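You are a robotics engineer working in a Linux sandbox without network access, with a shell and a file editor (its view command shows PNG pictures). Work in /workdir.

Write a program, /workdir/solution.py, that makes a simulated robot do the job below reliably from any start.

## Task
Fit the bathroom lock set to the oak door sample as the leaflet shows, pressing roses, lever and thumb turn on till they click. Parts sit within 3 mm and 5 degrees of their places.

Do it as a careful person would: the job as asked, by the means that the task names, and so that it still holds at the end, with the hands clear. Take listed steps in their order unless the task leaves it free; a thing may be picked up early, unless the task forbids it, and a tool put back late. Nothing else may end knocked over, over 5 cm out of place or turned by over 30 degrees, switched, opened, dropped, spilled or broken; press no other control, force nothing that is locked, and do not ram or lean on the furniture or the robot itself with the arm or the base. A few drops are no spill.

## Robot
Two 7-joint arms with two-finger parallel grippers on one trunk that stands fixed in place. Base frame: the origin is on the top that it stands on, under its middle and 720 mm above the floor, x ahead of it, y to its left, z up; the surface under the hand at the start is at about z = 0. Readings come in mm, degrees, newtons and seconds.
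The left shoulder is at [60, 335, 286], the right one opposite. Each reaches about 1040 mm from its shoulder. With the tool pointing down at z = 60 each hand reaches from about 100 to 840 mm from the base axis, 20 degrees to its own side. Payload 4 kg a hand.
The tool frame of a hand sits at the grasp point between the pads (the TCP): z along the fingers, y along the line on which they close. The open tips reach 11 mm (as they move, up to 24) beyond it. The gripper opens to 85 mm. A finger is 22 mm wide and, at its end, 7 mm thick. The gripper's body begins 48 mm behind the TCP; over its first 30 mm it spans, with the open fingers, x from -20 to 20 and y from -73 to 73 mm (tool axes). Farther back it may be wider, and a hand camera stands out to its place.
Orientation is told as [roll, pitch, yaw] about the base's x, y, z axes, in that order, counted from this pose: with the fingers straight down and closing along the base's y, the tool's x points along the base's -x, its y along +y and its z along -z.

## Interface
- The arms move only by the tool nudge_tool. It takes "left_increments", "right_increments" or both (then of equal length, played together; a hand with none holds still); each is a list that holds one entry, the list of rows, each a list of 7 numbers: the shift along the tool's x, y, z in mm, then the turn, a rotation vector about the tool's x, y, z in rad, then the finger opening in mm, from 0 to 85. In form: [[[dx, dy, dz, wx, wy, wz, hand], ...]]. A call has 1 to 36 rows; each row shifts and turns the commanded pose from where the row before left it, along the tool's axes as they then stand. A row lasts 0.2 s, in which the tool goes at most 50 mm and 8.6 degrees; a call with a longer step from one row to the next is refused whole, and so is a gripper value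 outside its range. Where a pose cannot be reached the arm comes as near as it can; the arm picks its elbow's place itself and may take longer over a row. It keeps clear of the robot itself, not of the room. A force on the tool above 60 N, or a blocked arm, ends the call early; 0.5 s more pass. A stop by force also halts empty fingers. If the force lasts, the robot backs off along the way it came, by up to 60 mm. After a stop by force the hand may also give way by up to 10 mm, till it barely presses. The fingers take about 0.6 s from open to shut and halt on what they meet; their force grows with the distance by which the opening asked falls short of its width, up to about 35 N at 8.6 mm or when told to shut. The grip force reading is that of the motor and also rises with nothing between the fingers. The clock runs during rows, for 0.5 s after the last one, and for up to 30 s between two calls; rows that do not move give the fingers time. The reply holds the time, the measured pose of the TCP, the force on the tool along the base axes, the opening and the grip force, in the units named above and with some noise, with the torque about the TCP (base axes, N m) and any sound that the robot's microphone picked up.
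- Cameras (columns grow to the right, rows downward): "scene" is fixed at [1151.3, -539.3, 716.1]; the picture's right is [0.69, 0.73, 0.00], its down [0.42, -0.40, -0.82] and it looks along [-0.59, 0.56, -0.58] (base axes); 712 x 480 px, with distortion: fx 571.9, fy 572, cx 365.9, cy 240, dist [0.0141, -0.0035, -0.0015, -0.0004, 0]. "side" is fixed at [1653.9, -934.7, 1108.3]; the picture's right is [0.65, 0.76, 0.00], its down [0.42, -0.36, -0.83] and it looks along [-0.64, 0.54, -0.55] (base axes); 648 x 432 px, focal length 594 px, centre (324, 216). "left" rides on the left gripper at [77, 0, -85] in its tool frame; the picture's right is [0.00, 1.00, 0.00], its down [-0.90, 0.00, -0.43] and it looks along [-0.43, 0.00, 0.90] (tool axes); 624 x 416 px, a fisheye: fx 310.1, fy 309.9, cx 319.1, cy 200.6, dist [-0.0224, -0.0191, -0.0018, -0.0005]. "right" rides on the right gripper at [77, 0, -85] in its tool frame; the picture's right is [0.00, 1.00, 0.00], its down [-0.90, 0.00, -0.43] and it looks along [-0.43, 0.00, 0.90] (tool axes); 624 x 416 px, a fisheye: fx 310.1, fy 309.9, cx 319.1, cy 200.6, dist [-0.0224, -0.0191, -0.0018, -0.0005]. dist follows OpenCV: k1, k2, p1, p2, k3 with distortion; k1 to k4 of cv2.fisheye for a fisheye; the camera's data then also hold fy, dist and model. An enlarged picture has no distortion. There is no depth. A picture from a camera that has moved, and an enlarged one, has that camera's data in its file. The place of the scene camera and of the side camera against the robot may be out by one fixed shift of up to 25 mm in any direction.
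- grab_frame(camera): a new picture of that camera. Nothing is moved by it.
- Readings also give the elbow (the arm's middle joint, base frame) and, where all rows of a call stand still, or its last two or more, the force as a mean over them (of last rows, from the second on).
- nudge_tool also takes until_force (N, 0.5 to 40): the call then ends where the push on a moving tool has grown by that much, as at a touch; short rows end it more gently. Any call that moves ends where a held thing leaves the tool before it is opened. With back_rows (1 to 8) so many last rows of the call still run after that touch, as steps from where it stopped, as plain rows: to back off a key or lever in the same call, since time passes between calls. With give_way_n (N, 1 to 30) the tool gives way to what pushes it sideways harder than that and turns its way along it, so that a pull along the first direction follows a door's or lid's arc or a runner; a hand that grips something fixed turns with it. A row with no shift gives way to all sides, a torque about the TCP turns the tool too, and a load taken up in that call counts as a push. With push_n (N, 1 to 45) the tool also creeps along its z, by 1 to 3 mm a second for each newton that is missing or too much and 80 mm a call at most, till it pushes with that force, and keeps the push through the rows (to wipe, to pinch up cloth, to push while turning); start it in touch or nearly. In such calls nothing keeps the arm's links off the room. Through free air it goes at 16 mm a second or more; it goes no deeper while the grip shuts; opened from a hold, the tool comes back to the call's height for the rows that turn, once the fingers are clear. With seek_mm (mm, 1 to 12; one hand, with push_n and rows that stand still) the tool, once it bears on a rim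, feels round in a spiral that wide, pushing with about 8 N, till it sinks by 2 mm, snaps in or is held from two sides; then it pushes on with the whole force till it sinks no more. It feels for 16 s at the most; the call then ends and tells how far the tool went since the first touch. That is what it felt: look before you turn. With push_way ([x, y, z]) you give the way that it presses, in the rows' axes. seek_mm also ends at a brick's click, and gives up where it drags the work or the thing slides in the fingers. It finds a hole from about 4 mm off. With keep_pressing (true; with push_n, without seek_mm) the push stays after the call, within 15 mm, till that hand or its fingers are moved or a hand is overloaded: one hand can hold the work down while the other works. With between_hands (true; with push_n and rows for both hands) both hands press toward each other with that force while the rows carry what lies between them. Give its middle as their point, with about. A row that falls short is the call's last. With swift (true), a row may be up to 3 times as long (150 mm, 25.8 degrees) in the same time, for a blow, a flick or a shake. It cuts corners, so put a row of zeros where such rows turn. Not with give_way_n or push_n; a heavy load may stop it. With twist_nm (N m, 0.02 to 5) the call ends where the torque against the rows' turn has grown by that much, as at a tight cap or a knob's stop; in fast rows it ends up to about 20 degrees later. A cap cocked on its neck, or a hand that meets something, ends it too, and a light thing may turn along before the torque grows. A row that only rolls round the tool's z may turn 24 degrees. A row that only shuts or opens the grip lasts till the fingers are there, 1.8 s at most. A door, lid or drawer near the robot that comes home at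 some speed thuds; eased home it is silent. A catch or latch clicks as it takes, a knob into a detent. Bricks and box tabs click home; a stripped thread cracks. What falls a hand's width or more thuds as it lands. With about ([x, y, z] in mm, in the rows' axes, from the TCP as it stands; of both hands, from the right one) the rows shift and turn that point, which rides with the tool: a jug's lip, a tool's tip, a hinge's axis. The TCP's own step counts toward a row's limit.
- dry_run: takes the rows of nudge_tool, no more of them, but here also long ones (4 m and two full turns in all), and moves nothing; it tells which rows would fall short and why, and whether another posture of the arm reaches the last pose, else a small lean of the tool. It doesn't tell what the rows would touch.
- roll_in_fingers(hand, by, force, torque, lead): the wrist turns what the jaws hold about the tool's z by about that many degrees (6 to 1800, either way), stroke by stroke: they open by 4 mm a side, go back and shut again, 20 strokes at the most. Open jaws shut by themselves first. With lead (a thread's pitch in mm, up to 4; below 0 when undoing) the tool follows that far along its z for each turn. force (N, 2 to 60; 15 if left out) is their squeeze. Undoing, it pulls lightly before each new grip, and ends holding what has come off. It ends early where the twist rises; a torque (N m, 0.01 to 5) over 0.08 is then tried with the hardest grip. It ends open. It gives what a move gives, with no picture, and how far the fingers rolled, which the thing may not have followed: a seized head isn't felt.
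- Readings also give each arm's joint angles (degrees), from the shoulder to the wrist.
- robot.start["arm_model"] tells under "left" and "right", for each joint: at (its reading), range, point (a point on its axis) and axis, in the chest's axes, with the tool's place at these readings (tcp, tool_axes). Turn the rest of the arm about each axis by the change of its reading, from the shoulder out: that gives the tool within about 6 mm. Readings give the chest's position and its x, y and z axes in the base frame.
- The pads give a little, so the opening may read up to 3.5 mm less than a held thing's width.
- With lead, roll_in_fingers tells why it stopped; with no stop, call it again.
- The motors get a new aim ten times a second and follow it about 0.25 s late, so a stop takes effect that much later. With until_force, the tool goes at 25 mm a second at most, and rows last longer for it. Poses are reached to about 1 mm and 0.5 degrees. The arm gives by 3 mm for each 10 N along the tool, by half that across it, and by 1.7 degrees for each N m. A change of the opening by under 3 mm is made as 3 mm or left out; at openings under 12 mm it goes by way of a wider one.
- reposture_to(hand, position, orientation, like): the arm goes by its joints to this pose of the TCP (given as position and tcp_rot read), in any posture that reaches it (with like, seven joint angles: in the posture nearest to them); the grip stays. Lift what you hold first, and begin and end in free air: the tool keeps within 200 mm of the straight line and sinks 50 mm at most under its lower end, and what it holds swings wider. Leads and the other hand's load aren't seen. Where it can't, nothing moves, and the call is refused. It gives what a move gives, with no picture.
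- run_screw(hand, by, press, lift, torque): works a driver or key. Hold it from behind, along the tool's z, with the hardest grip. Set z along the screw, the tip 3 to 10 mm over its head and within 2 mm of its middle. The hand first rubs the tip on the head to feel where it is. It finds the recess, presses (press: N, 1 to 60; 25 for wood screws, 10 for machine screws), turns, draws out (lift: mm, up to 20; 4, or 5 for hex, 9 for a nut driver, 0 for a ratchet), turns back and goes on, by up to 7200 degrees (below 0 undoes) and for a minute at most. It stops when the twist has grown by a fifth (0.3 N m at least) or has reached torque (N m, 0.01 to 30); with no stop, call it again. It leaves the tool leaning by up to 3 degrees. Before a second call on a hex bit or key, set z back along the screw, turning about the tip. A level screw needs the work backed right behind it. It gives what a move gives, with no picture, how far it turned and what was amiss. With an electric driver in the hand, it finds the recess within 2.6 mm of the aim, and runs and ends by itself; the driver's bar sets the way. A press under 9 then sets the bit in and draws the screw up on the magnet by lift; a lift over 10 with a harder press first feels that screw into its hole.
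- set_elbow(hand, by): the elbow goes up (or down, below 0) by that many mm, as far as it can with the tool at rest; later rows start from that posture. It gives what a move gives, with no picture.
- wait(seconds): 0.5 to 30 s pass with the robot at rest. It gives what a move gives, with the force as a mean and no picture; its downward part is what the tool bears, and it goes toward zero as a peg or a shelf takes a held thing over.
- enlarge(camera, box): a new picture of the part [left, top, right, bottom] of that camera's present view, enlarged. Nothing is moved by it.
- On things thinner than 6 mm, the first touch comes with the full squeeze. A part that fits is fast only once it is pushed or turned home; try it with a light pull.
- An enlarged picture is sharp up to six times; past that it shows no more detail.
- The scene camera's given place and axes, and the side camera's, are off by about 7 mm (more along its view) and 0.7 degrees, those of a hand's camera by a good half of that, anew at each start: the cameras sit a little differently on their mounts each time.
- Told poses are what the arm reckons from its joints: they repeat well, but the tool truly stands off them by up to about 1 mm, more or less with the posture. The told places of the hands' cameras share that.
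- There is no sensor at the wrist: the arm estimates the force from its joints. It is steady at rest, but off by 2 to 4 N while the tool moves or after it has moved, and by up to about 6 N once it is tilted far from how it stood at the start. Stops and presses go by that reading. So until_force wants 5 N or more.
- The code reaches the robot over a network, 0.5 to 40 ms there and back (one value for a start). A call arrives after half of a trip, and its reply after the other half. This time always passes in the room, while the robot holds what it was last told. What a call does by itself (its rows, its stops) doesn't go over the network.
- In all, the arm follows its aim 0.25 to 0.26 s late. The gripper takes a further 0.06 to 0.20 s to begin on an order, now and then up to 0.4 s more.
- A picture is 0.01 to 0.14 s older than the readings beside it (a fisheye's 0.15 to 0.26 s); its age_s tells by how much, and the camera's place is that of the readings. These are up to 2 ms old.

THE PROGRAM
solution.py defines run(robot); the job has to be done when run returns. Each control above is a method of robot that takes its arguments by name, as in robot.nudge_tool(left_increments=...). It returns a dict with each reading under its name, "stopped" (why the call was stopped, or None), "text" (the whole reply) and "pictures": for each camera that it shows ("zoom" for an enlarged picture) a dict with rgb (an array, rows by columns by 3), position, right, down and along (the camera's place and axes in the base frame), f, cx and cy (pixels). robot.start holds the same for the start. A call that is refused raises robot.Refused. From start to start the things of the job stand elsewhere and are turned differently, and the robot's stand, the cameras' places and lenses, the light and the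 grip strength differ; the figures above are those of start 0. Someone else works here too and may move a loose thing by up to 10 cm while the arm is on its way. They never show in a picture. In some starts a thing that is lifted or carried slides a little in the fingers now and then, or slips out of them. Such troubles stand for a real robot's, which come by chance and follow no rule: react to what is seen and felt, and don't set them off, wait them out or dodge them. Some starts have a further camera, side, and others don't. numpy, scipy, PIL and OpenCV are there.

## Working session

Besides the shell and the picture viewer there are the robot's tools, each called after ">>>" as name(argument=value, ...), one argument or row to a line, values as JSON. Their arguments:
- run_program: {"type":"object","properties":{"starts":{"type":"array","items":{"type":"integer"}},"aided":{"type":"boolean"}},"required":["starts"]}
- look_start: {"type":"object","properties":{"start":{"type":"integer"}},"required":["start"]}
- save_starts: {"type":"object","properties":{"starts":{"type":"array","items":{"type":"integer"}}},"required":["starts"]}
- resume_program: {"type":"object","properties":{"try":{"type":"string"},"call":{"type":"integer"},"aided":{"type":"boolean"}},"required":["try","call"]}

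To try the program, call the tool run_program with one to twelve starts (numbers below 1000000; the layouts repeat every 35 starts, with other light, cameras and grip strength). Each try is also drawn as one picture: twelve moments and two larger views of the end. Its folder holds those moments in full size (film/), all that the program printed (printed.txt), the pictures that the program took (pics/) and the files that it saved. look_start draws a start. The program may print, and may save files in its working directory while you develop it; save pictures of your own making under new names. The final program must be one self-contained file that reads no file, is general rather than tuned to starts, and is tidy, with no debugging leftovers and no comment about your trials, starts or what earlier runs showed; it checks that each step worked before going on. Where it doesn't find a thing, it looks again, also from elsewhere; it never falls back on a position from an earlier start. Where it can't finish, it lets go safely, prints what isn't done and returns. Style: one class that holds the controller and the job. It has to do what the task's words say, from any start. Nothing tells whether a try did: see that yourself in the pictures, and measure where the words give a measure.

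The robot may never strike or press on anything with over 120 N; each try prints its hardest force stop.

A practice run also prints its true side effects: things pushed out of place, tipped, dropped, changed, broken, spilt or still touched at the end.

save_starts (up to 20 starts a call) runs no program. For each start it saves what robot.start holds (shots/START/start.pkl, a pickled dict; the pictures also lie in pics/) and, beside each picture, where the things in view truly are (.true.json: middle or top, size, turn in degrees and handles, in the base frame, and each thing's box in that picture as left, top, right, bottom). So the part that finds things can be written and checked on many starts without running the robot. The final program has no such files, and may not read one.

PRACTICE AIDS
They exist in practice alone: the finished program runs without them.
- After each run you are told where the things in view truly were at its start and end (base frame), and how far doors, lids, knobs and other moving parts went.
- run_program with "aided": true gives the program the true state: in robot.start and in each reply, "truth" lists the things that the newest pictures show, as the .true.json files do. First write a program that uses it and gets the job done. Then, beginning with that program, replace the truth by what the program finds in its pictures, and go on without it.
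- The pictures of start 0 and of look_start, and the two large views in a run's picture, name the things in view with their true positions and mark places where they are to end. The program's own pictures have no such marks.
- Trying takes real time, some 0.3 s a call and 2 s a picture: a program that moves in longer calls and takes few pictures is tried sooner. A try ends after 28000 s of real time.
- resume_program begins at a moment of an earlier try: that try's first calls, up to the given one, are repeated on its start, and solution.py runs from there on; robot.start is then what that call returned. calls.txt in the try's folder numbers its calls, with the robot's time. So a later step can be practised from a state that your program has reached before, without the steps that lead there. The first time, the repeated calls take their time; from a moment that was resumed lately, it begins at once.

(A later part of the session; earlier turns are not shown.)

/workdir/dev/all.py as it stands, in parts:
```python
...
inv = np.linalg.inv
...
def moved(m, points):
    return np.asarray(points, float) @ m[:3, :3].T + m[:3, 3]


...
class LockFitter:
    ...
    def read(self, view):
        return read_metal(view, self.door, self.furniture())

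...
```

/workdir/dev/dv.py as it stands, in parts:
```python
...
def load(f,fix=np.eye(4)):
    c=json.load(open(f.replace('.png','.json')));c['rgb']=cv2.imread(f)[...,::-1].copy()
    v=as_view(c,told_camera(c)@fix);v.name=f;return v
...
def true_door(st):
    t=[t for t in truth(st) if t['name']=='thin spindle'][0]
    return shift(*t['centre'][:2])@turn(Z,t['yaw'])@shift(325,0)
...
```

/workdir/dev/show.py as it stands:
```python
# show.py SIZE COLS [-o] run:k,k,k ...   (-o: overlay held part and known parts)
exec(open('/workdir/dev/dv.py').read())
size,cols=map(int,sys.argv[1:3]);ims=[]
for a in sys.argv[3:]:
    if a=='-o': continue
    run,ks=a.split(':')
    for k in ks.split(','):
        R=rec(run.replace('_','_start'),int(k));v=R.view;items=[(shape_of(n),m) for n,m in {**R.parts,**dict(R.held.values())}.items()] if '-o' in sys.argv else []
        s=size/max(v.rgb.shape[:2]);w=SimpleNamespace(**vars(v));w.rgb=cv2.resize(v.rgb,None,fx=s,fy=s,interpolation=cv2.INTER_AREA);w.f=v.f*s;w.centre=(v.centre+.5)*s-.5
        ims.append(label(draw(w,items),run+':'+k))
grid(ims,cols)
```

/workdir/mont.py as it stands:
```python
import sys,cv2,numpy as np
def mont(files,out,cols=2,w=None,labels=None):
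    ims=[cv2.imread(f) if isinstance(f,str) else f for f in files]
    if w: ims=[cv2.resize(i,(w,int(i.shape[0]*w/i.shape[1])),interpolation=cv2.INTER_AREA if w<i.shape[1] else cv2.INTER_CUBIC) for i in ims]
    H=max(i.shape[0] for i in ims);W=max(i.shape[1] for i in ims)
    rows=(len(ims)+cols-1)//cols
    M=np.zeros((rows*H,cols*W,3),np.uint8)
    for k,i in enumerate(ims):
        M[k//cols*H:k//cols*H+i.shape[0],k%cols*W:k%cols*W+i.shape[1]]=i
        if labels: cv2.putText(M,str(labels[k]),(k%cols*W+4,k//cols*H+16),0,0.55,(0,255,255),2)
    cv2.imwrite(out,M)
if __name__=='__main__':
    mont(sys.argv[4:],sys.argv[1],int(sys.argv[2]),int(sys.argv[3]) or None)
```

```bash
cd /workdir; sed -n '/locate thick/,$p' runs/022_start0/log.txt | cut -c1-170 | head -42; echo; sed -n '/locate thick/,$p' runs/022_start1/log.txt | cut -c1-170 | head -32
```

```text
 298 c160  locate thick spindle v35-36   err [-0.9  0.1 -0.1] tilt 1/0 yaw -1
 298 c160  plan_pick thick spindle  right cost 0.5 lean 1 w8 open 26 fits True
 313 c168   grip right thick spindle  gap 8.2
 315 c169  pick thick spindle v37-37 None m0.47
 326 c177    check_load right  m0.43 change [  0.2   0.2   8.4   0.8  -1.  -12.4] gap 8.2 err [ 1.1  0.9 -9.1] tilt 1/1 yaw -78
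 331 c182    check_load right  m0.45 change [ 1.1  0.6  0.4 -0.1  0.3 -8.6] gap 8.2 err [ 1.7  1.9 -8.9] tilt 0/0 yaw -69
 336 c187    check_load right  m0.35 change [ 0.8  0.5 -1.   0.3 -0.3 -6.6] gap 8.2 err [ 2.7  2.2 -7.9] tilt 1/0 yaw -62
 341 c192    check_load right  m0.36 change [-7.1 -3.7  0.8 -0.5  0.5 17.6] gap 8.2 err [-1.9 -5.3 -8.5] tilt 1/1 yaw -81
 346 c197    check_load right  m0.34 change [ 7.5  0.6  0.7 -0.3  0.2  2.4] gap 8.2 err [ 0.6  1.8 -9.5] tilt 0/0 yaw -83
 348 c198   !! align right thick spindle it does not stay in line with its seat
 348 c198  !! insert right it does not stay in line with its seat
 364 c208    check_load right  m0.37 change [-0.9 -1.  -1.2  1.  -1.   2. ] gap 8.2 err [ 0.   1.2 -8.7] tilt 1/0 yaw -85
 369 c213    check_load right  m0.48 change [  0.3   1.3   1.4  -0.5   0.6 -10.2] gap 8.2 err [ 1.6  1.  -9.5] tilt 1/1 yaw -74
 373 c218    check_load right  m0.40 change [ 1.1  0.1 -1.4  0.2 -0.1 -8.2] gap 8.2 err [ 2.   1.8 -8.9] tilt 0/0 yaw -66
 378 c223    check_load right  m0.31 change [ 1.1  0.2 -0.4  0.3 -0.3 -6.6] gap 8.2 err [ 3.5  2.7 -7.6] tilt 0/0 yaw -59
 382 c228    check_load right  m0.34 change [ 1.1  0.  -1.5 -0.4  0.3  4.8] gap 8.2 err [ 3.7  2.8 -6.5] tilt 0/0 yaw -65
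 385 c229   !! align right thick spindle it does not stay in line with its seat
 385 c229  !! insert right it does not stay in line with its seat
 401 c239    check_load right  m0.36 change [-2.3 -0.3  1.5 -0.   0.1  3.1] gap 8.2 err [ 1.9  1.6 -8.3] tilt 0/0 yaw -67
 406 c244    check_load right  m0.43 change [-0.   0.2  1.1  0.1 -0.   1.6] gap 8.2 err [ 1.7  1.4 -9.1] tilt 0/0 yaw -69
 408 c245   align right thick spindle v58-61 
 411 c247    feel right  True short [ -0.   -0.4 -30.8] F [0.8 0.2 0.5]
 428 c248    seek right  None short  F [ 2.1 -1.1  7.1]
 430 c249    feel right  True short [  0.   -1.  -28.4] F [3.  0.7 0.1]
 447 c250    seek right  None short  F [2.  0.5 8.5]
 448 c251    feel right  True short [  0.2   0.4 -26.1] F [2.  0.7 0.9]
 465 c252    seek right  None short  F [1.5 0.9 6.7]
 465 c252   slide_in right  23.54143258001784
 467 c254  !! insert right it stops 24 mm short
 479 c262    check_load right  m0.39 change [-2.1  0.1 -0.3 -0.3 -0.2  0.6] gap 8.2 err [  1.9   1.2 -14.7] tilt 1/1 yaw -69
 484 c267    check_load right  m0.43 change [ 0.3 -0.6  1.6  0.2  1.4  2. ] gap 8.2 err [  1.2   0.2 -15.9] tilt 1/1 yaw -72
 486 c268   align right thick spindle v62-65 
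 489 c270    feel right  True short [  0.5   0.2 -24.1] F [ 0.6 -0.9  1.4]
 506 c271    seek right  None short  F [ 3.2 -2.9  8. ]
 508 c272    feel right  True short [ -0.5   0.2 -21.2] F [ 1.2 -0.4  0.1]
 525 c273    seek right  None short  F [-1.4 -0.9  6.5]
 525 c273   slide_in right  19.461676008291033
 527 c275  !! insert right it stops 19 mm short
 539 c283    check_load right  m0.30 change [-6.8 -1.6  8.6  0.4  1.4  6.6] gap 8.2 err [ -1.8  -6.4 -27. ] tilt 1/1 yaw -79
 543 c288    check_load right  m0.39 change [ 8.8  0.  -3.1 -0.2  0.3 -1.4] gap 8.2 err [  1.    1.4 -24. ] tilt 1/0 yaw -77
 548 c293    check_load right  m0.37 change [-0.1  0.1  1.7 -0.  -0.4 -0.1] gap 8.2 err [  1.1   0.5 -26.3] tilt 0/0 yaw -77
 550 c294   align right thick spindle v66-71 

 292 c156  locate thick spindle v35-36   err [-1.6  0.5 -0.5] tilt 1/0 yaw 1
 292 c156  plan_pick thick spindle  right cost 0.5 lean 1 w8 open 26 fits True
 306 c164   grip right thick spindle  gap 8.0
 308 c165  pick thick spindle v37-37 None m0.45
 319 c172    check_load right  m0.40 change [ 0.3 -0.6 -1.1  0.5 -1.  -3.3] gap 8.0 err [-0.8  1.   0.5] tilt 1/1 yaw -87
 324 c177    check_load right  m0.43 change [ 0.3  0.4 -0.2 -0.8  0.3  1.1] gap 8.0 err [-1.2  0.5  1. ] tilt 1/0 yaw -88
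 326 c178   align right thick spindle v38-41 
 329 c180    feel right  True short [ -0.1  -0.2 -40.9] F [ 0.8 -1.2  1.6]
 346 c181    seek right  None short  F [ 0.7 -2.6 10.3]
 346 c181   slide_in right  39.476108670789195
 348 c183  !! insert right it stops 39 mm short
 361 c192    check_load right  m0.42 change [-0.8 -0.2 -1.2  0.2 -0.6 -1.9] gap 8.0 err [-0.9  0.6  0.6] tilt 1/1 yaw -87
 366 c197    check_load right  m0.41 change [-0.1  0.1  0.1 -0.1  0.1  0.8] gap 8.0 err [-0.9  0.3  1. ] tilt 0/0 yaw -88
 368 c198   align right thick spindle v42-45 
 371 c200    feel right  True short [ -0.2   0.  -40.7] F [ 0.3 -0.5  1.6]
 388 c201    seek right  None short  F [ 0.4 -2.4  7. ]
 388 c201   slide_in right  39.484775755540745
 390 c203  !! insert right it stops 39 mm short
 403 c212    check_load right  m0.42 change [ 0.5  0.  -1.  -0.   0.4 -1.6] gap 8.0 err [-0.6  0.8  0.4] tilt 0/1 yaw -85
 408 c217    check_load right  m0.43 change [ 0.7  1.2  5.  -0.1  0.3 -9.6] gap 8.0 err [ 0.   0.7 -3.8] tilt 0/0 yaw -76
 413 c222    check_load right  m0.47 change [ 0.2 -0.2 -0.3  0.5 -0.4 -7.9] gap 8.0 err [ 0.4  1.1 -3.3] tilt 1/1 yaw -68
 417 c227    check_load right  m0.42 change [ 1.  -0.  -3.   0.4 -0.4 -7.1] gap 8.0 err [ 2.   1.4 -0.7] tilt 1/0 yaw -61
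 421 c232    check_load right  m0.38 change [-7.3 -2.5  0.8 -0.4  0.4 14.8] gap 8.0 err [-2.4 -4.8 -1. ] tilt 0/0 yaw -76
 424 c233   !! align right thick spindle it does not stay in line with its seat
 424 c233  !! insert right it does not stay in line with its seat
 437 c242    check_load right  m0.35 change [ 7.1 -0.2  7.4 -0.3  0.4 -4.1] gap 8.0 err [ 0.8  1.2 -8.7] tilt 0/0 yaw -72
 442 c247    check_load right  m0.36 change [-9.6 -1.5  2.1  0.1 -0.5  7.7] gap 8.0 err [ -2.6  -7.8 -11.3] tilt 1/1 yaw -79
 446 c252    check_load right  m0.37 change [ 8.9 -0.  -1.6 -0.3  0.2  1.9] gap 8.0 err [ -0.7   0.7 -10. ] tilt 1/0 yaw -81
 451 c257    check_load right  m0.48 change [-0.1 -0.   1.1  0.1 -0.3  0.9] gap 8.0 err [ -1.    0.9 -11.1] tilt 0/1 yaw -82
 453 c258   align right thick spindle v56-63 
 456 c260    feel right  True short [  0.4  -0.5 -29.7] F [ 0.9 -1.   2.6]
 473 c261    seek right  None short  F [-2.1 -0.2  8.1]
```

```bash
cd /workdir; cat > dev/tl.py <<'EOF'
# tl.py run name... : timeline of true centres (door frame) over the views
exec(open('/workdir/dev/dv.py').read())
run=sys.argv[1].replace('_','_start');st=int(run.split('start')[1]);Dr=true_door(st);last={}
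for k in range(len(glob.glob(f'/workdir/runs/{run}/views/*'))):
    R=pickle.load(open(f'/workdir/runs/{run}/views/%03d.pkl'%k,'rb'))
    for t in R['view']['truth']:
        if any(n in t['name'] for n in sys.argv[2:]) and 'centre' in t:
            c=tuple(moved(inv(Dr),t['centre']).round().astype(int).tolist())+(t.get('tilt'),int(t['yaw']))
            if c not in last.setdefault(t['name'],[])[-(2 if 'rose' in t['name'] else 1):]: last[t['name']].append(c);print(k,R['stack'][-1][:6],t['name'].split()[-1][:5],*c,end=' | ')
print()
EOF
python3 dev/tl.py 022_1 latch; python3 dev/tl.py 022_7 bolt thin; python3 dev/show.py 400 4 022_0:38,39,40,41 022_1:38,39,40,41
```

```text
0 get_be latch -63 -138 11 4 147 | 20 align latch -45 -51 99 1 0 | 22 align latch -45 -52 45 0 0 | 24 examin latch -45 21 44 0 0 | 76 align latch -45 22 44 0 0 | 
0 get_be bolt -313 121 13 10 -82 | 0 get_be spind -325 0 42 0 0 | 31 hand_o bolt 59 -129 264 96 -175 | 33 align bolt 40 -46 99 180 -180 | 35 align bolt 40 -47 44 179 -180 | 37 examin bolt 40 36 44 180 180 | 72 align spind 40 58 168 1 90 | 74 align spind 40 67 112 1 91 | 76 align spind 40 57 111 1 100 | 78 align spind 41 57 111 1 109 | 80 align spind 42 57 110 0 119 | 82 align spind 43 56 165 0 125 | 84 align spind 42 57 109 1 123 | 86 align spind 38 64 109 0 113 | 88 align bolt 40 35 44 180 180 | 88 align spind 39 62 167 6 111 | 90 align spind 40 62 119 1 110 | 92 align spind 39 64 120 0 107 | 94 align bolt 39 31 44 180 -180 | 94 align spind 39 61 177 9 106 | 96 align spind 39 64 129 2 106 | 98 align spind 39 65 131 0 103 | 100 align spind 41 58 127 0 100 | 102 locate bolt 40 32 44 180 -180 | 102 locate spind 40 53 58 1 95 | 131 examin spind 40 53 58 0 94 | 
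```

View /workdir/v/a.png

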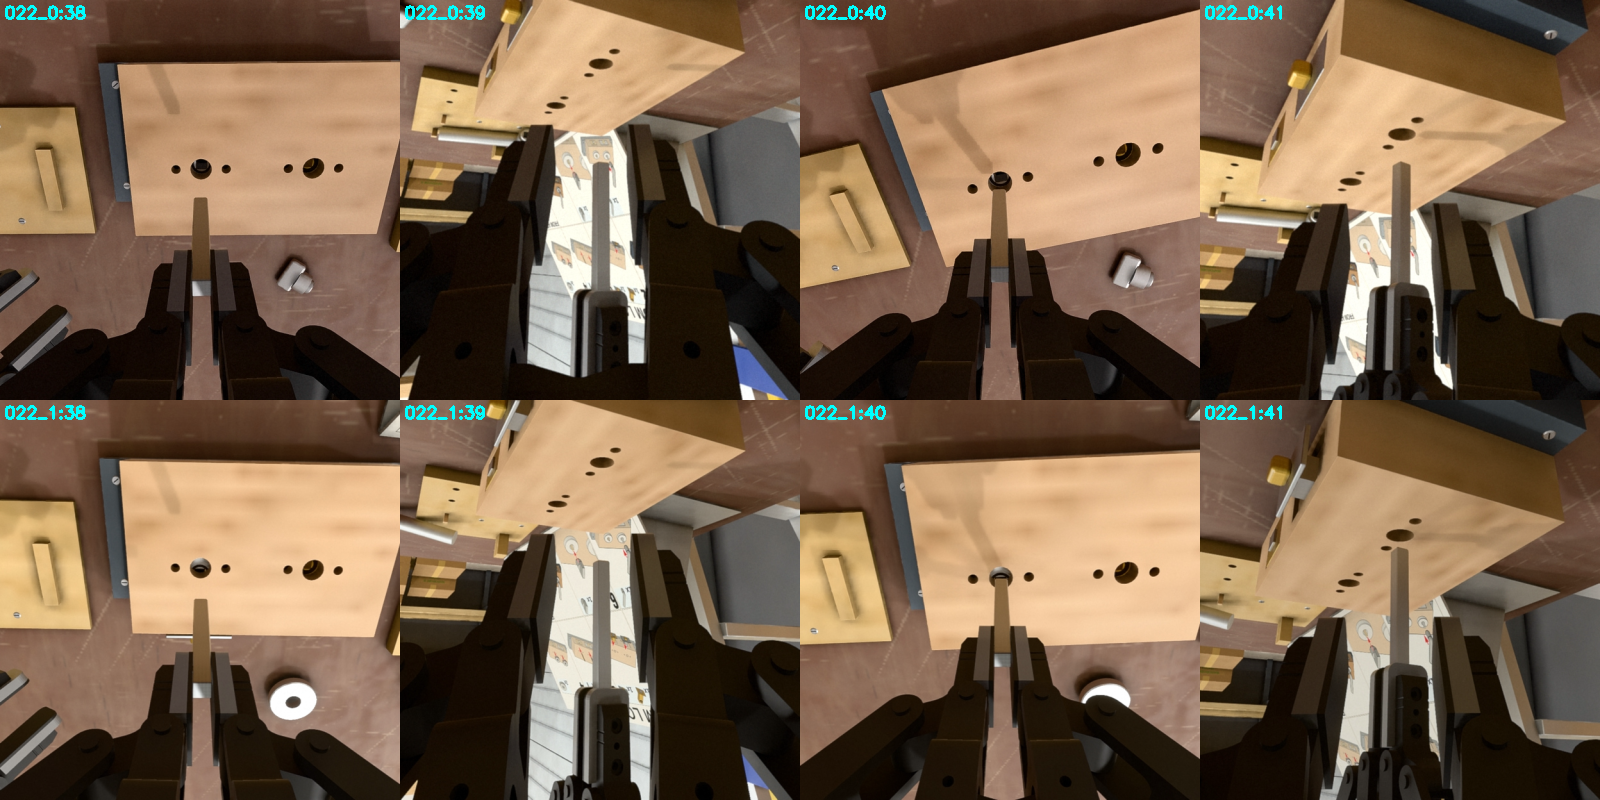

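```bash
cd /workdir && wc -l src/*.py dev/*.py && ls runs | tail -20
```

```text
   233 src/10_geom.py
   168 src/20_models.py
   101 src/25_kin.py
   125 src/30_vision.py
    81 src/35_find.py
   218 src/40_parts.py
   120 src/45_grasps.py
   236 src/50_robot.py
    99 src/60_look.py
   115 src/65_parts.py
   262 src/70_handle.py
   270 src/80_job.py
  2028 dev/all.py
    49 dev/base.py
    41 dev/collect.py
    69 dev/debug.py
    85 dev/dv.py
    19 dev/e1.py
    21 dev/e2.py
    38 dev/e3.py
    32 dev/e4.py
    30 dev/e5.py
    27 dev/e5b.py
    41 dev/e6.py
    37 dev/e6b.py
    11 dev/e7.py
    45 dev/e8.py
    21 dev/fake.py
    13 dev/h0.py
    40 dev/kin0.py
    37 dev/m1.py
    24 dev/m2.py
    25 dev/m3.py
    11 dev/show.py
    52 dev/sim.py
     5 dev/sub.py
    27 dev/t.py
    16 dev/t2.py
    12 dev/t3.py
    12 dev/t4.py
    17 dev/t5.py
    14 dev/t6.py
    11 dev/t7.py
    13 dev/t8.py
     9 dev/t9.py
    10 dev/tl.py
    17 dev/tri.py
     7 dev/tt.py
  4994 total
020_start12
020_start14
020_start19
020_start2
020_start22
020_start24
020_start26
020_start3
020_start30
020_start5
020_start8
021_start0
021_start12
021_start14
022_start0
022_start1
022_start12
022_start14
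022_start5
022_start7
```

```bash
cd /workdir && cat src/10_geom.py src/20_models.py
```

```text
from collections import namedtuple
from contextlib import suppress
from functools import lru_cache
from itertools import product
from types import SimpleNamespace

import cv2
import numpy as np
from scipy.spatial.transform import Rotation

X, Y, Z = np.eye(3)
inv = np.linalg.inv
norm = np.linalg.norm


# ---------------------------------------------------------------- poses (4 x 4, mm)

def unit(v):
    v = np.asarray(v, float)
    return v / np.maximum(norm(v, axis=-1, keepdims=True), 1e-9)


def pose(position=(0, 0, 0), axes=np.eye(3)):
    m = np.eye(4)
    m[:3, :3], m[:3, 3] = axes, position
    return m


def shift(x=0.0, y=0.0, z=0.0):
    return pose((x, y, z))


def turn(axis, degrees):
    return pose(axes=cv2.Rodrigues(unit(axis) * np.radians(degrees))[0])


def twist(six):
    """A pose from a shift in mm and a rotation vector in degrees."""
    return pose(six[:3], cv2.Rodrigues(np.radians(six[3:6]))[0])


def untwist(m):
    return np.r_[m[:3, 3], Rotation.from_matrix(m[:3, :3]).as_rotvec(degrees=True)]


def euler_angles(m):
    """Roll, pitch and yaw in degrees."""
    yaw = np.degrees(np.arctan2(m[1, 0], m[0, 0]))
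    rest = turn(Z, -yaw) @ m
    return np.degrees([np.arctan2(-rest[1, 2], rest[1, 1]), np.arctan2(-rest[2, 0], rest[0, 0]), np.radians(yaw)]).tolist()


def frame(position, z, y):
    """The pose with that z axis and its y axis as near to y as can be."""
    z = unit(z)
    x = unit(np.cross(y, z))
    return pose(position, np.c_[x, np.cross(z, x), z])


def moved(m, points):
    return np.asarray(points, float) @ m[:3, :3].T + m[:3, 3]


def carried(poses, points):
    """The points under each of many poses."""
    return np.asarray(points, float) @ poses[..., :3, :3].swapaxes(-1, -2) + poses[..., None, :3, 3]


def apart(a, b):
    """Distance and angle between two poses."""
    six = untwist(inv(a) @ b)
    return norm(six[:3]), norm(six[3:])


# ---------------------------------------------------------------- solids and their edges

Solid = namedtuple('Solid', 'frame half fillet round')


def box(xs, ys, zs, fillet=0.0):
    bounds = np.array([xs, ys, zs], float)
    return Solid(pose(bounds.mean(1)), np.ptp(bounds, axis=1) / 2, fillet, False)


def rod(a, b, radius, fillet=0.0):
    a, b = np.array(a, float), np.array(b, float)
    across = Y if abs(unit(b - a)[1]) < 0.9 else X
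    half = np.array([radius, radius, norm(b - a) / 2])
    return Solid(frame((a + b) / 2, b - a, across), half, fillet, True)


def placed(m, solids):
    return [s._replace(frame=m @ s.frame) for s in solids]


def distance(solids, points):
    """Signed distance from each point to the nearest of the solids."""
    points = np.asarray(points, np.float32)
    nearest = np.full(points.shape[:-1], 1e4, np.float32)
    flat = points.reshape(-1, 3).T
    for s in solids:
        back = inv(s.frame).astype(np.float32)
        q = np.abs(back[:3, :3] @ flat + back[:3, 3:])
        if s.round:
            q = np.stack([np.hypot(q[0], q[1]), q[2]])
        q -= (s.half[-len(q):, None] - s.fillet).astype(np.float32)
        d = np.sqrt((np.maximum(q, 0) ** 2).sum(0)) + np.minimum(q.max(0), 0) - s.fillet
        nearest = np.minimum(nearest, d.reshape(nearest.shape))
    return nearest


def clearance(solids, points, horizon=70.0):
    """Like distance, but it stops counting at the horizon and so can skip far solids."""
    flat = np.reshape(points, (-1, 3))
    low, high = flat.min(0) - horizon, flat.max(0) + horizon
    near = [s for s in solids
            if (np.abs(s.frame[:3, 3] - (low + high) / 2) < np.abs(s.frame[:3, :3]) @ s.half + (high - low) / 2).all()]
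    return np.minimum(distance(near, points), horizon)


def balls(solids, size):
    """Rows of centre and radius, of balls that cover the solids."""
    found = []
    for s in solids:
        counts = np.ceil(2 * s.half / size).astype(int)
        counts[:2] = 1 if s.round else counts[:2]
        cell = s.half / counts
        centres = np.array(list(product(*(c * np.arange(1 - n, n, 2) for c, n in zip(cell, counts)))))
        found.append(np.c_[moved(s.frame, centres), np.full(len(centres), norm(cell[s.round:]))])
    return np.concatenate(found)


def hidden(solids, points, eye, start=0.8):
    """Which points have one of the solids between them and the eye."""
    blocked = np.zeros(len(points), bool)
    for s in solids:
        back = inv(s.frame)
        p = moved(back, points)
        d = moved(back, eye) - p
        length = norm(d, axis=1)
        d = np.where(np.abs(d) < 1e-6, 1e-6, d) / length[:, None]
        half = s.half - 0.1 - 0.35 * s.fillet
        a, b = (-half - p) / d, (half - p) / d
        near, far = np.minimum(a, b).max(1), np.maximum(a, b).min(1)
        if s.round:
            dd, pd = (d[:, :2] ** 2).sum(1), (p[:, :2] * d[:, :2]).sum(1)
            inside = pd ** 2 - dd * ((p[:, :2] ** 2).sum(1) - half[0] ** 2)
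            root = np.sqrt(np.maximum(inside, 0))
            near, far = np.maximum(near, (-pd - root) / dd), np.minimum(far, (-pd + root) / dd)
        blocked |= np.maximum(near, start) < np.minimum(far, length)
    return blocked


def skin(solids, step):
    """Points on the outside of the solids and their normals."""
    found = []
    for s in solids:
        grid = [np.linspace(-h, h, int(np.ceil(2 * h / step)) + 1) for h in s.half]
        if s.round:
            p = np.array([(r * np.cos(a), r * np.sin(a), z) for r in np.arange(s.half[0], 0, -step)
                          for a in np.linspace(0, 2 * np.pi, max(6, int(7 * r / step)), endpoint=False)
                          for z in (grid[2] if r == s.half[0] else grid[2][[0, -1]])])
        else:
            faces = [np.meshgrid(*(g[[0, -1]] if i == k else g for i, g in enumerate(grid))) for k in range(3)]
            p = np.unique(np.concatenate([np.reshape(f, (3, -1)).T for f in faces]), axis=0)
        p = moved(s.frame, p)
        d = distance([s], p)
        normal = unit(np.stack([distance([s], p + e) - distance([s], p - e) for e in 0.2 * np.eye(3)], 1))
        found.append(np.c_[p - normal * d[:, None], normal])
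    found = np.concatenate(found)
    return found[distance(solids, found[:, :3]) > -0.05]


# An edge sample is a row: point, tangent, the two neighbouring normals, radius.
# With a radius it lies on the axis of a rounded surface and shows only as an outline.

def line(a, b, n1, n2, radius=0.0, step=1.5):
    a, b = np.array(a, float), np.array(b, float)
    count = max(3, int(norm(b - a) / step))
    at = (np.arange(count) + 1) / (count + 1)
    return np.c_[a + at[:, None] * (b - a), np.tile(np.r_[unit(b - a), n1, n2, radius], (count, 1))]


def circle(centre, normal, radius, rim=False, step=1.5):
    """A circle on a face; a rim also shows when only the wall below it does."""
    axes = frame(centre, normal, Y if abs(normal[1]) < 0.9 else X)[:3, :3]
    a = np.linspace(0, 2 * np.pi, max(12, int(2 * np.pi * radius / step)), endpoint=False)
    out = np.c_[np.cos(a), np.sin(a), 0 * a] @ axes.T
    face = np.tile(normal, (len(a), 1))
    return np.c_[centre + radius * out, np.cross(normal, out), face, out if rim else face, 0 * a]


def rectangle(centre, u, v, step=1.5):
    """A rectangle with the half sides u and v on the face whose normal is u x v."""
    n = unit(np.cross(u, v))
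    c = [centre + a * u + b * v for a, b in ((-1, -1), (1, -1), (1, 1), (-1, 1))]
    return np.concatenate([line(c[i - 1], c[i], n, n, step=step) for i in range(4)])


def edges_of(s, step=1.5):
    inner = s.half - s.fillet
    if s.round:
        parts = [line(-inner[2] * Z, inner[2] * Z, 0 * Z, 0 * Z, s.half[0], step / 2)]
        if not s.fillet:
            parts += [circle(k * s.half[2] * Z, k * Z, s.half[0], True, step) for k in (1, -1)]
    else:
        parts = []
        for i, j, k in product(range(3), (1, -1), (1, -1)):
            along, n1, n2 = np.roll(np.eye(3), -i, 0) * [[1], [j], [k]]
            middle = (n1 + n2) * inner
            parts.append(line(middle - along * inner, middle + along * inner, n1, n2, s.fillet, step))
    rows = np.concatenate(parts)
    rows[:, :12] = (rows[:, :12].reshape(-1, 3) @ s.frame[:3, :3].T).reshape(-1, 12)
    rows[:, :3] += s.frame[:3, 3]
    return rows


def visible_edges(model, eye, screens=()):
    """Points and tangents of the model's edges as seen from the eye (all in the model's axes)."""
    p, t, n1, n2 = (model.edges[:, i:i + 3] for i in (0, 3, 6, 9))
    radius = model.edges[:, 12]
    sight = unit(eye - p)
    side = unit(np.cross(t, sight))
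    wedge = n1 + n2
    alternate = 1 - 2 * (np.arange(len(p)) % 2)
    side *= np.where(wedge.any(1), np.sign((side * wedge).sum(1)), alternate)[:, None]
    outline = np.minimum((side * n1).sum(1), (side * n2).sum(1)) >= 0
    facing = np.maximum((sight * n1).sum(1), (sight * n2).sum(1)) > 0.12
    keep = np.where(radius > 0, outline, facing) & (np.abs((sight * t).sum(1)) < 0.97)
    p = p + radius[:, None] * side
    index = np.flatnonzero(keep)
    index = index[~hidden(list(model.solids) + list(screens), p[index], eye)]
    return p[index], t[index], index


# ---------------------------------------------------------------- the things, measured in mm
# Door axes: origin on the table under the middle of the mortised edge, y into the door.

DOOR_TOP, MORTISE_Z, BACKSET, ROSE_TOP = 66.0, 44.0, 57.0, 75.0
LATCH_X, BOLT_X, LUG_X = -45.0, 40.0, 19.0
HALF_TURN = [np.eye(4), turn(Z, 180)]
FIRM = (20, 30, 40)


def shape(solids, edges, **more):
    points = skin(solids, 3.0 if max(s.half.max() for s in solids) < 80 else 12.0)
    middle = (points[:, :3].min(0) + points[:, :3].max(0)) / 2
    arms = np.sqrt(points[:, :3].var(0).sum() - points[:, :3].var(0))
    return SimpleNamespace(solids=solids, edges=np.concatenate(edges), points=points[:, :3], normals=points[:, 3:],
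                           middle=middle, arms=arms, radius=norm(points[:, :3] - middle, axis=1).max(), **more)


def door_shape():
    body = box((-100, 100), (0, 130), (22, DOOR_TOP))
    edges = [edges_of(body, 3)]
    for x, recess in ((LATCH_X, 29.3), (BOLT_X, 22.8)):
        edges += [circle(np.array([x + dx, BACKSET, DOOR_TOP]), Z, r, step=1)
                  for dx, r in ((0, 7.7), (LUG_X, 3.05), (-LUG_X, 3.05))]
        edges.append(rectangle(np.array([x, 0, MORTISE_Z]), recess * X, 13.25 * Z, 3))
    return shape([body], edges)


def tube_shape(plate, tongue, tongue_fillet, ring, square, colour):
    """Latch or bolt: origin in the middle of the faceplate's front, y along the body."""
    solids = [box((-10, 10), (3, 73), (-8, 8)), box((-plate, plate), (0, 3), (-12.5, 12.5), 0.8),
              box((-8, 8), (-tongue, 1), (-5.5, 5.5), tongue_fillet)]
    edges = [edges_of(s, 1.2) for s in solids]
    for up in (1, -1):
        follower = np.array([0, BACKSET, 8.0 * up])
        edges += [circle(follower, up * Z, 8.15, step=0.8), circle(follower, up * Z, ring, step=1.2),
                  rectangle(follower, up * square * X, square * Y, 1.0)]
    return shape(solids, edges, colour=colour, lean=25, way=Y, depth=73, nose=73 * Y, symmetries=[np.eye(4), turn(Y, 180)],
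                 pushed=(24, (0, -11, -6), (12,)))


def spindle_shape(half, length, colour):
    """Origin in the middle of the lower end."""
    bar = box((-half, half), (-half, half), (0, length))
    symmetries = [flip @ turn(Z, a) for flip in (np.eye(4), shift(z=length) @ turn(X, 180)) for a in range(0, 360, 90)]
    return shape([bar], [edges_of(bar, 0.8)], colour=colour, lean=180, way=-Z, depth=54, nose=0 * Z, symmetries=symmetries, length=length)


def rose_shape():
    """Origin in the middle of the underside, the two lugs along x."""
    disc = rod((0, 0, 0), (0, 0, 8), 26)
    lugs = [rod((x, 0, -9), (x, 0, 0), 2.75) for x in (-LUG_X, LUG_X)]
    faces = [circle(9 * Z, Z, 25, step=1.2), circle(9 * Z, Z, 8.45, step=0.8), circle(0 * Z, -Z, 8.45, step=0.8)]
    rose = shape([disc] + lugs, [edges_of(disc, 1.5)] + faces, colour='steel', lean=30, way=-Z, depth=28, nose=0 * Z,
                 symmetries=HALF_TURN, pushed=(28, (0, 0, 9), FIRM))
    solid = norm(rose.points[:, :2], axis=1) > 8.5
    rose.points, rose.normals = rose.points[solid], rose.normals[solid]
    rose.lugs = SimpleNamespace(solids=rose.solids, edges=np.concatenate([edges_of(s, 0.7) for s in lugs]))
    return rose


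def socket_parts(square, hub_radius, hub_top):
    solids = [rod((0, 0, 1), (0, 0, 5), 8), rod((0, 0, 5), (0, 0, hub_top), hub_radius)]
    edges = [edges_of(s, 1.0) for s in solids]
    return solids, edges + [circle(0 * Z, -Z, 7.1, step=1.0), rectangle(0 * Z, square * Y, square * X, 0.5)]


def lever_shape():
    """Origin in the mouth of the socket, the grip along y."""
    solids, edges = socket_parts(4.35, 10.5, 27)
    bend = [(0, 10 - 10 * np.cos(a), 30.5 + 10 * np.sin(a)) for a in np.radians([0, 30, 60, 90])]
    spine = [(0, 0, 27)] + bend + [(0, 115, 40.5)]
    for a, b in zip(spine, spine[1:]):
        solids.append(rod(a, b, 9))
        edges.append(line(a, b, 0 * Z, 0 * Z, 9, 0.7))
    return shape(solids, edges + [circle(np.array(spine[-1]), Y, 9, True, 1.0)], colour='steel', lean=180,
                 way=-Z, depth=22, nose=0 * Z, symmetries=[np.eye(4)], pushed=(0, (0, 4, 49.5), FIRM))


def thumb_turn_shape():
    """Origin in the mouth of the socket, the wing along y."""
    solids, edges = socket_parts(3.4, 11.5, 18)
    wing = box((-4.5, 4.5), (-18, 18), (16, 33), 3)
    return shape(solids + [wing], edges + [edges_of(wing, 0.6)], colour='steel', lean=180,
                 way=-Z, depth=14, nose=0 * Z, symmetries=HALF_TURN, pushed=(0, (0, 0, 33), FIRM))


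def leaflet_shape():
    """The stand is a tent; its printed side faces -y."""
    foot, ridge, back = np.array([0, -96.0, 0]), np.array([0, 38.0, 265]), np.array([0, 96.0, 0])
    sheets = [Solid(frame((a + b) / 2, b - a, X), np.array([1, 210, norm(b - a) / 2]), 0.0, False)
              for a, b in ((foot, ridge), (back, ridge))]
    sheets += [box((-210, 210), (-96 + 0.5 * z, 96 - 0.22 * z), (0, z)) for z in (60, 120, 180)]
    return shape(sheets, [rectangle((foot + ridge) / 2 + 1.2 * Z, 210 * X, (ridge - foot) / 2, 4)])


DOOR, LEAFLET = door_shape(), leaflet_shape()
BOARDS = [box((-355, -155), (-30, 95), (0, 6)), box((155, 355), (-50, 105), (0, 14))]
PLINTH = box((-125, 125), (10, 130), (0, 22))
RACKS = BOARDS + [box((-340, -310), (-15, 81), (6, 26)), box((-274, -260), (0, 60), (6, 14)),
                  box((-194, -180), (0, 60), (6, 14)), box((318, 342), (66, 82), (14, 45)),
                  box((262, 268), (-18, -12), (14, 26)), box((326, 334), (-24, -16), (14, 26))]
FIXTURES = DOOR.solids + [PLINTH] + RACKS
STATION = shape(DOOR.solids + BOARDS + [PLINTH], [DOOR.edges] + [edges_of(s, 6) for s in BOARDS + [PLINTH]])
LADDER = [box((-300, 300), (376, 824), (-700, 200)), box((-258, 258), (376, 392), (180, 324))] + [
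    Solid(frame((281 * k, 600, 175), (-0.28 * k, 0, 1), Y), np.array([depth, width, 930]), 0.0, False)
    for k in (1, -1) for depth, width in ((29, 222), (44, 195))]
WORKTOP = box((-520, 560), (-400, 335), (-50, 50))
TABLE = box((-2000, 2000), (-2000, 2000), (-100, 0))
APRON = box((-60, 55), (-70, 0), (0, 50))
LEAFLET_ZONE = box((40, 600), (105, 380), (0, 270))
SHAPES = {'latch': tube_shape(28.5, 11, 2.5, 6.2, 4.5, 'steel'), 'bolt': tube_shape(22, 2, 0.6, 4.8, 3.5, 'brass'),
          'thick spindle': spindle_shape(4, 80, 'steel'), 'thin spindle': spindle_shape(3, 72, 'brass'),
          'rose': rose_shape(), 'lever': lever_shape(), 'thumb turn': thumb_turn_shape()}
SPINDLE_RACK = {'thick spindle': shift(-325, 65, 6), 'thin spindle': shift(-325, 0, 6)}
SEATS = {'latch': shift(LATCH_X, 0, MORTISE_Z), 'bolt': shift(BOLT_X, 0, MORTISE_Z),
         'thick spindle': shift(LATCH_X, BACKSET, 12), 'thin spindle': shift(BOLT_X, BACKSET, 12),
         'first rose': shift(LATCH_X, BACKSET, DOOR_TOP), 'second rose': shift(BOLT_X, BACKSET, DOOR_TOP),
         'lever': shift(LATCH_X, BACKSET, 70), 'thumb turn': shift(BOLT_X, BACKSET, 70)}
TUBES = ('latch', 'bolt')
CLICKING = {'first rose': 'thick spindle', 'second rose': 'thin spindle', 'lever': 'thick spindle', 'thumb turn': 'thin spindle'}


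def shape_of(name):
    return SHAPES['rose' if name.endswith('rose') else name]


# The robot: its mast and arm columns in the base frame, a hand in the tool frame.

DOWN = np.diag([-1.0, 1.0, -1.0, 1.0])
MAST = [rod((0, 0, 0), (0, 0, 50), 47), box((-100, 68), (-30, 30), (45, 128)), rod((5, 0, 100), (-200, 0, 900), 20)]
ARM_RADIUS, OPEN = 50.0, 85.0


def tip_reach(gap):
    """How far the fingertips stand beyond the grasp point."""
    return np.sqrt(57.5 ** 2 - (gap / 2 - 5.7) ** 2) - 33.1


@lru_cache
def fingers(gap):
    tip, solids = tip_reach(gap), []
    for k in (1, -1):
        def span(a, b):
            return sorted((k * (gap / 2 + a), k * (gap / 2 + b)))
        solids += [box((-11, 11), span(0, 7.5), (tip - 38, tip)), box((-9, 9), span(7, 14), (tip - 40, tip - 6)),
                   box((-19, 19), span(2, 16), (tip - 52, tip - 37)),
                   rod((0, k * (gap / 2 + 21), tip - 47), (0, k * (53 + gap / 11), -62 - 0.3 * gap), 12)]
        solids += [rod((x, k * (gap / 2 + 8), tip - 44), (x, k * 13, -77), 7) for x in (-12, 12)]
    return solids


PALM = [box((-20, 20), (-42, 42), (-98, -62)), rod((0, 0, -95), (0, 0, -200), 39), box((62, 92), (-13, 13), (-110, -79)),
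        box((35, 65), (-8, 8), (-118, -96)), box((-53, -26), (-18, 18), (-118, -78)), box((30, 74), (-46, 46), (-162, -126))]



@lru_cache
def hand_balls(gap):
    return balls(fingers(gap) + PALM, 27)


@lru_cache
def hand_skin(gap):
    """Points on a hand: fine on the fingers' ends, coarser farther back."""
    fine, coarse = skin(fingers(gap), 4)[:, :3], skin(fingers(gap) + PALM, 13)[:, :3]
    return np.concatenate([fine[fine[:, 2] > tip_reach(gap) - 26], coarse[coarse[:, 2] <= tip_reach(gap) - 26]])
```

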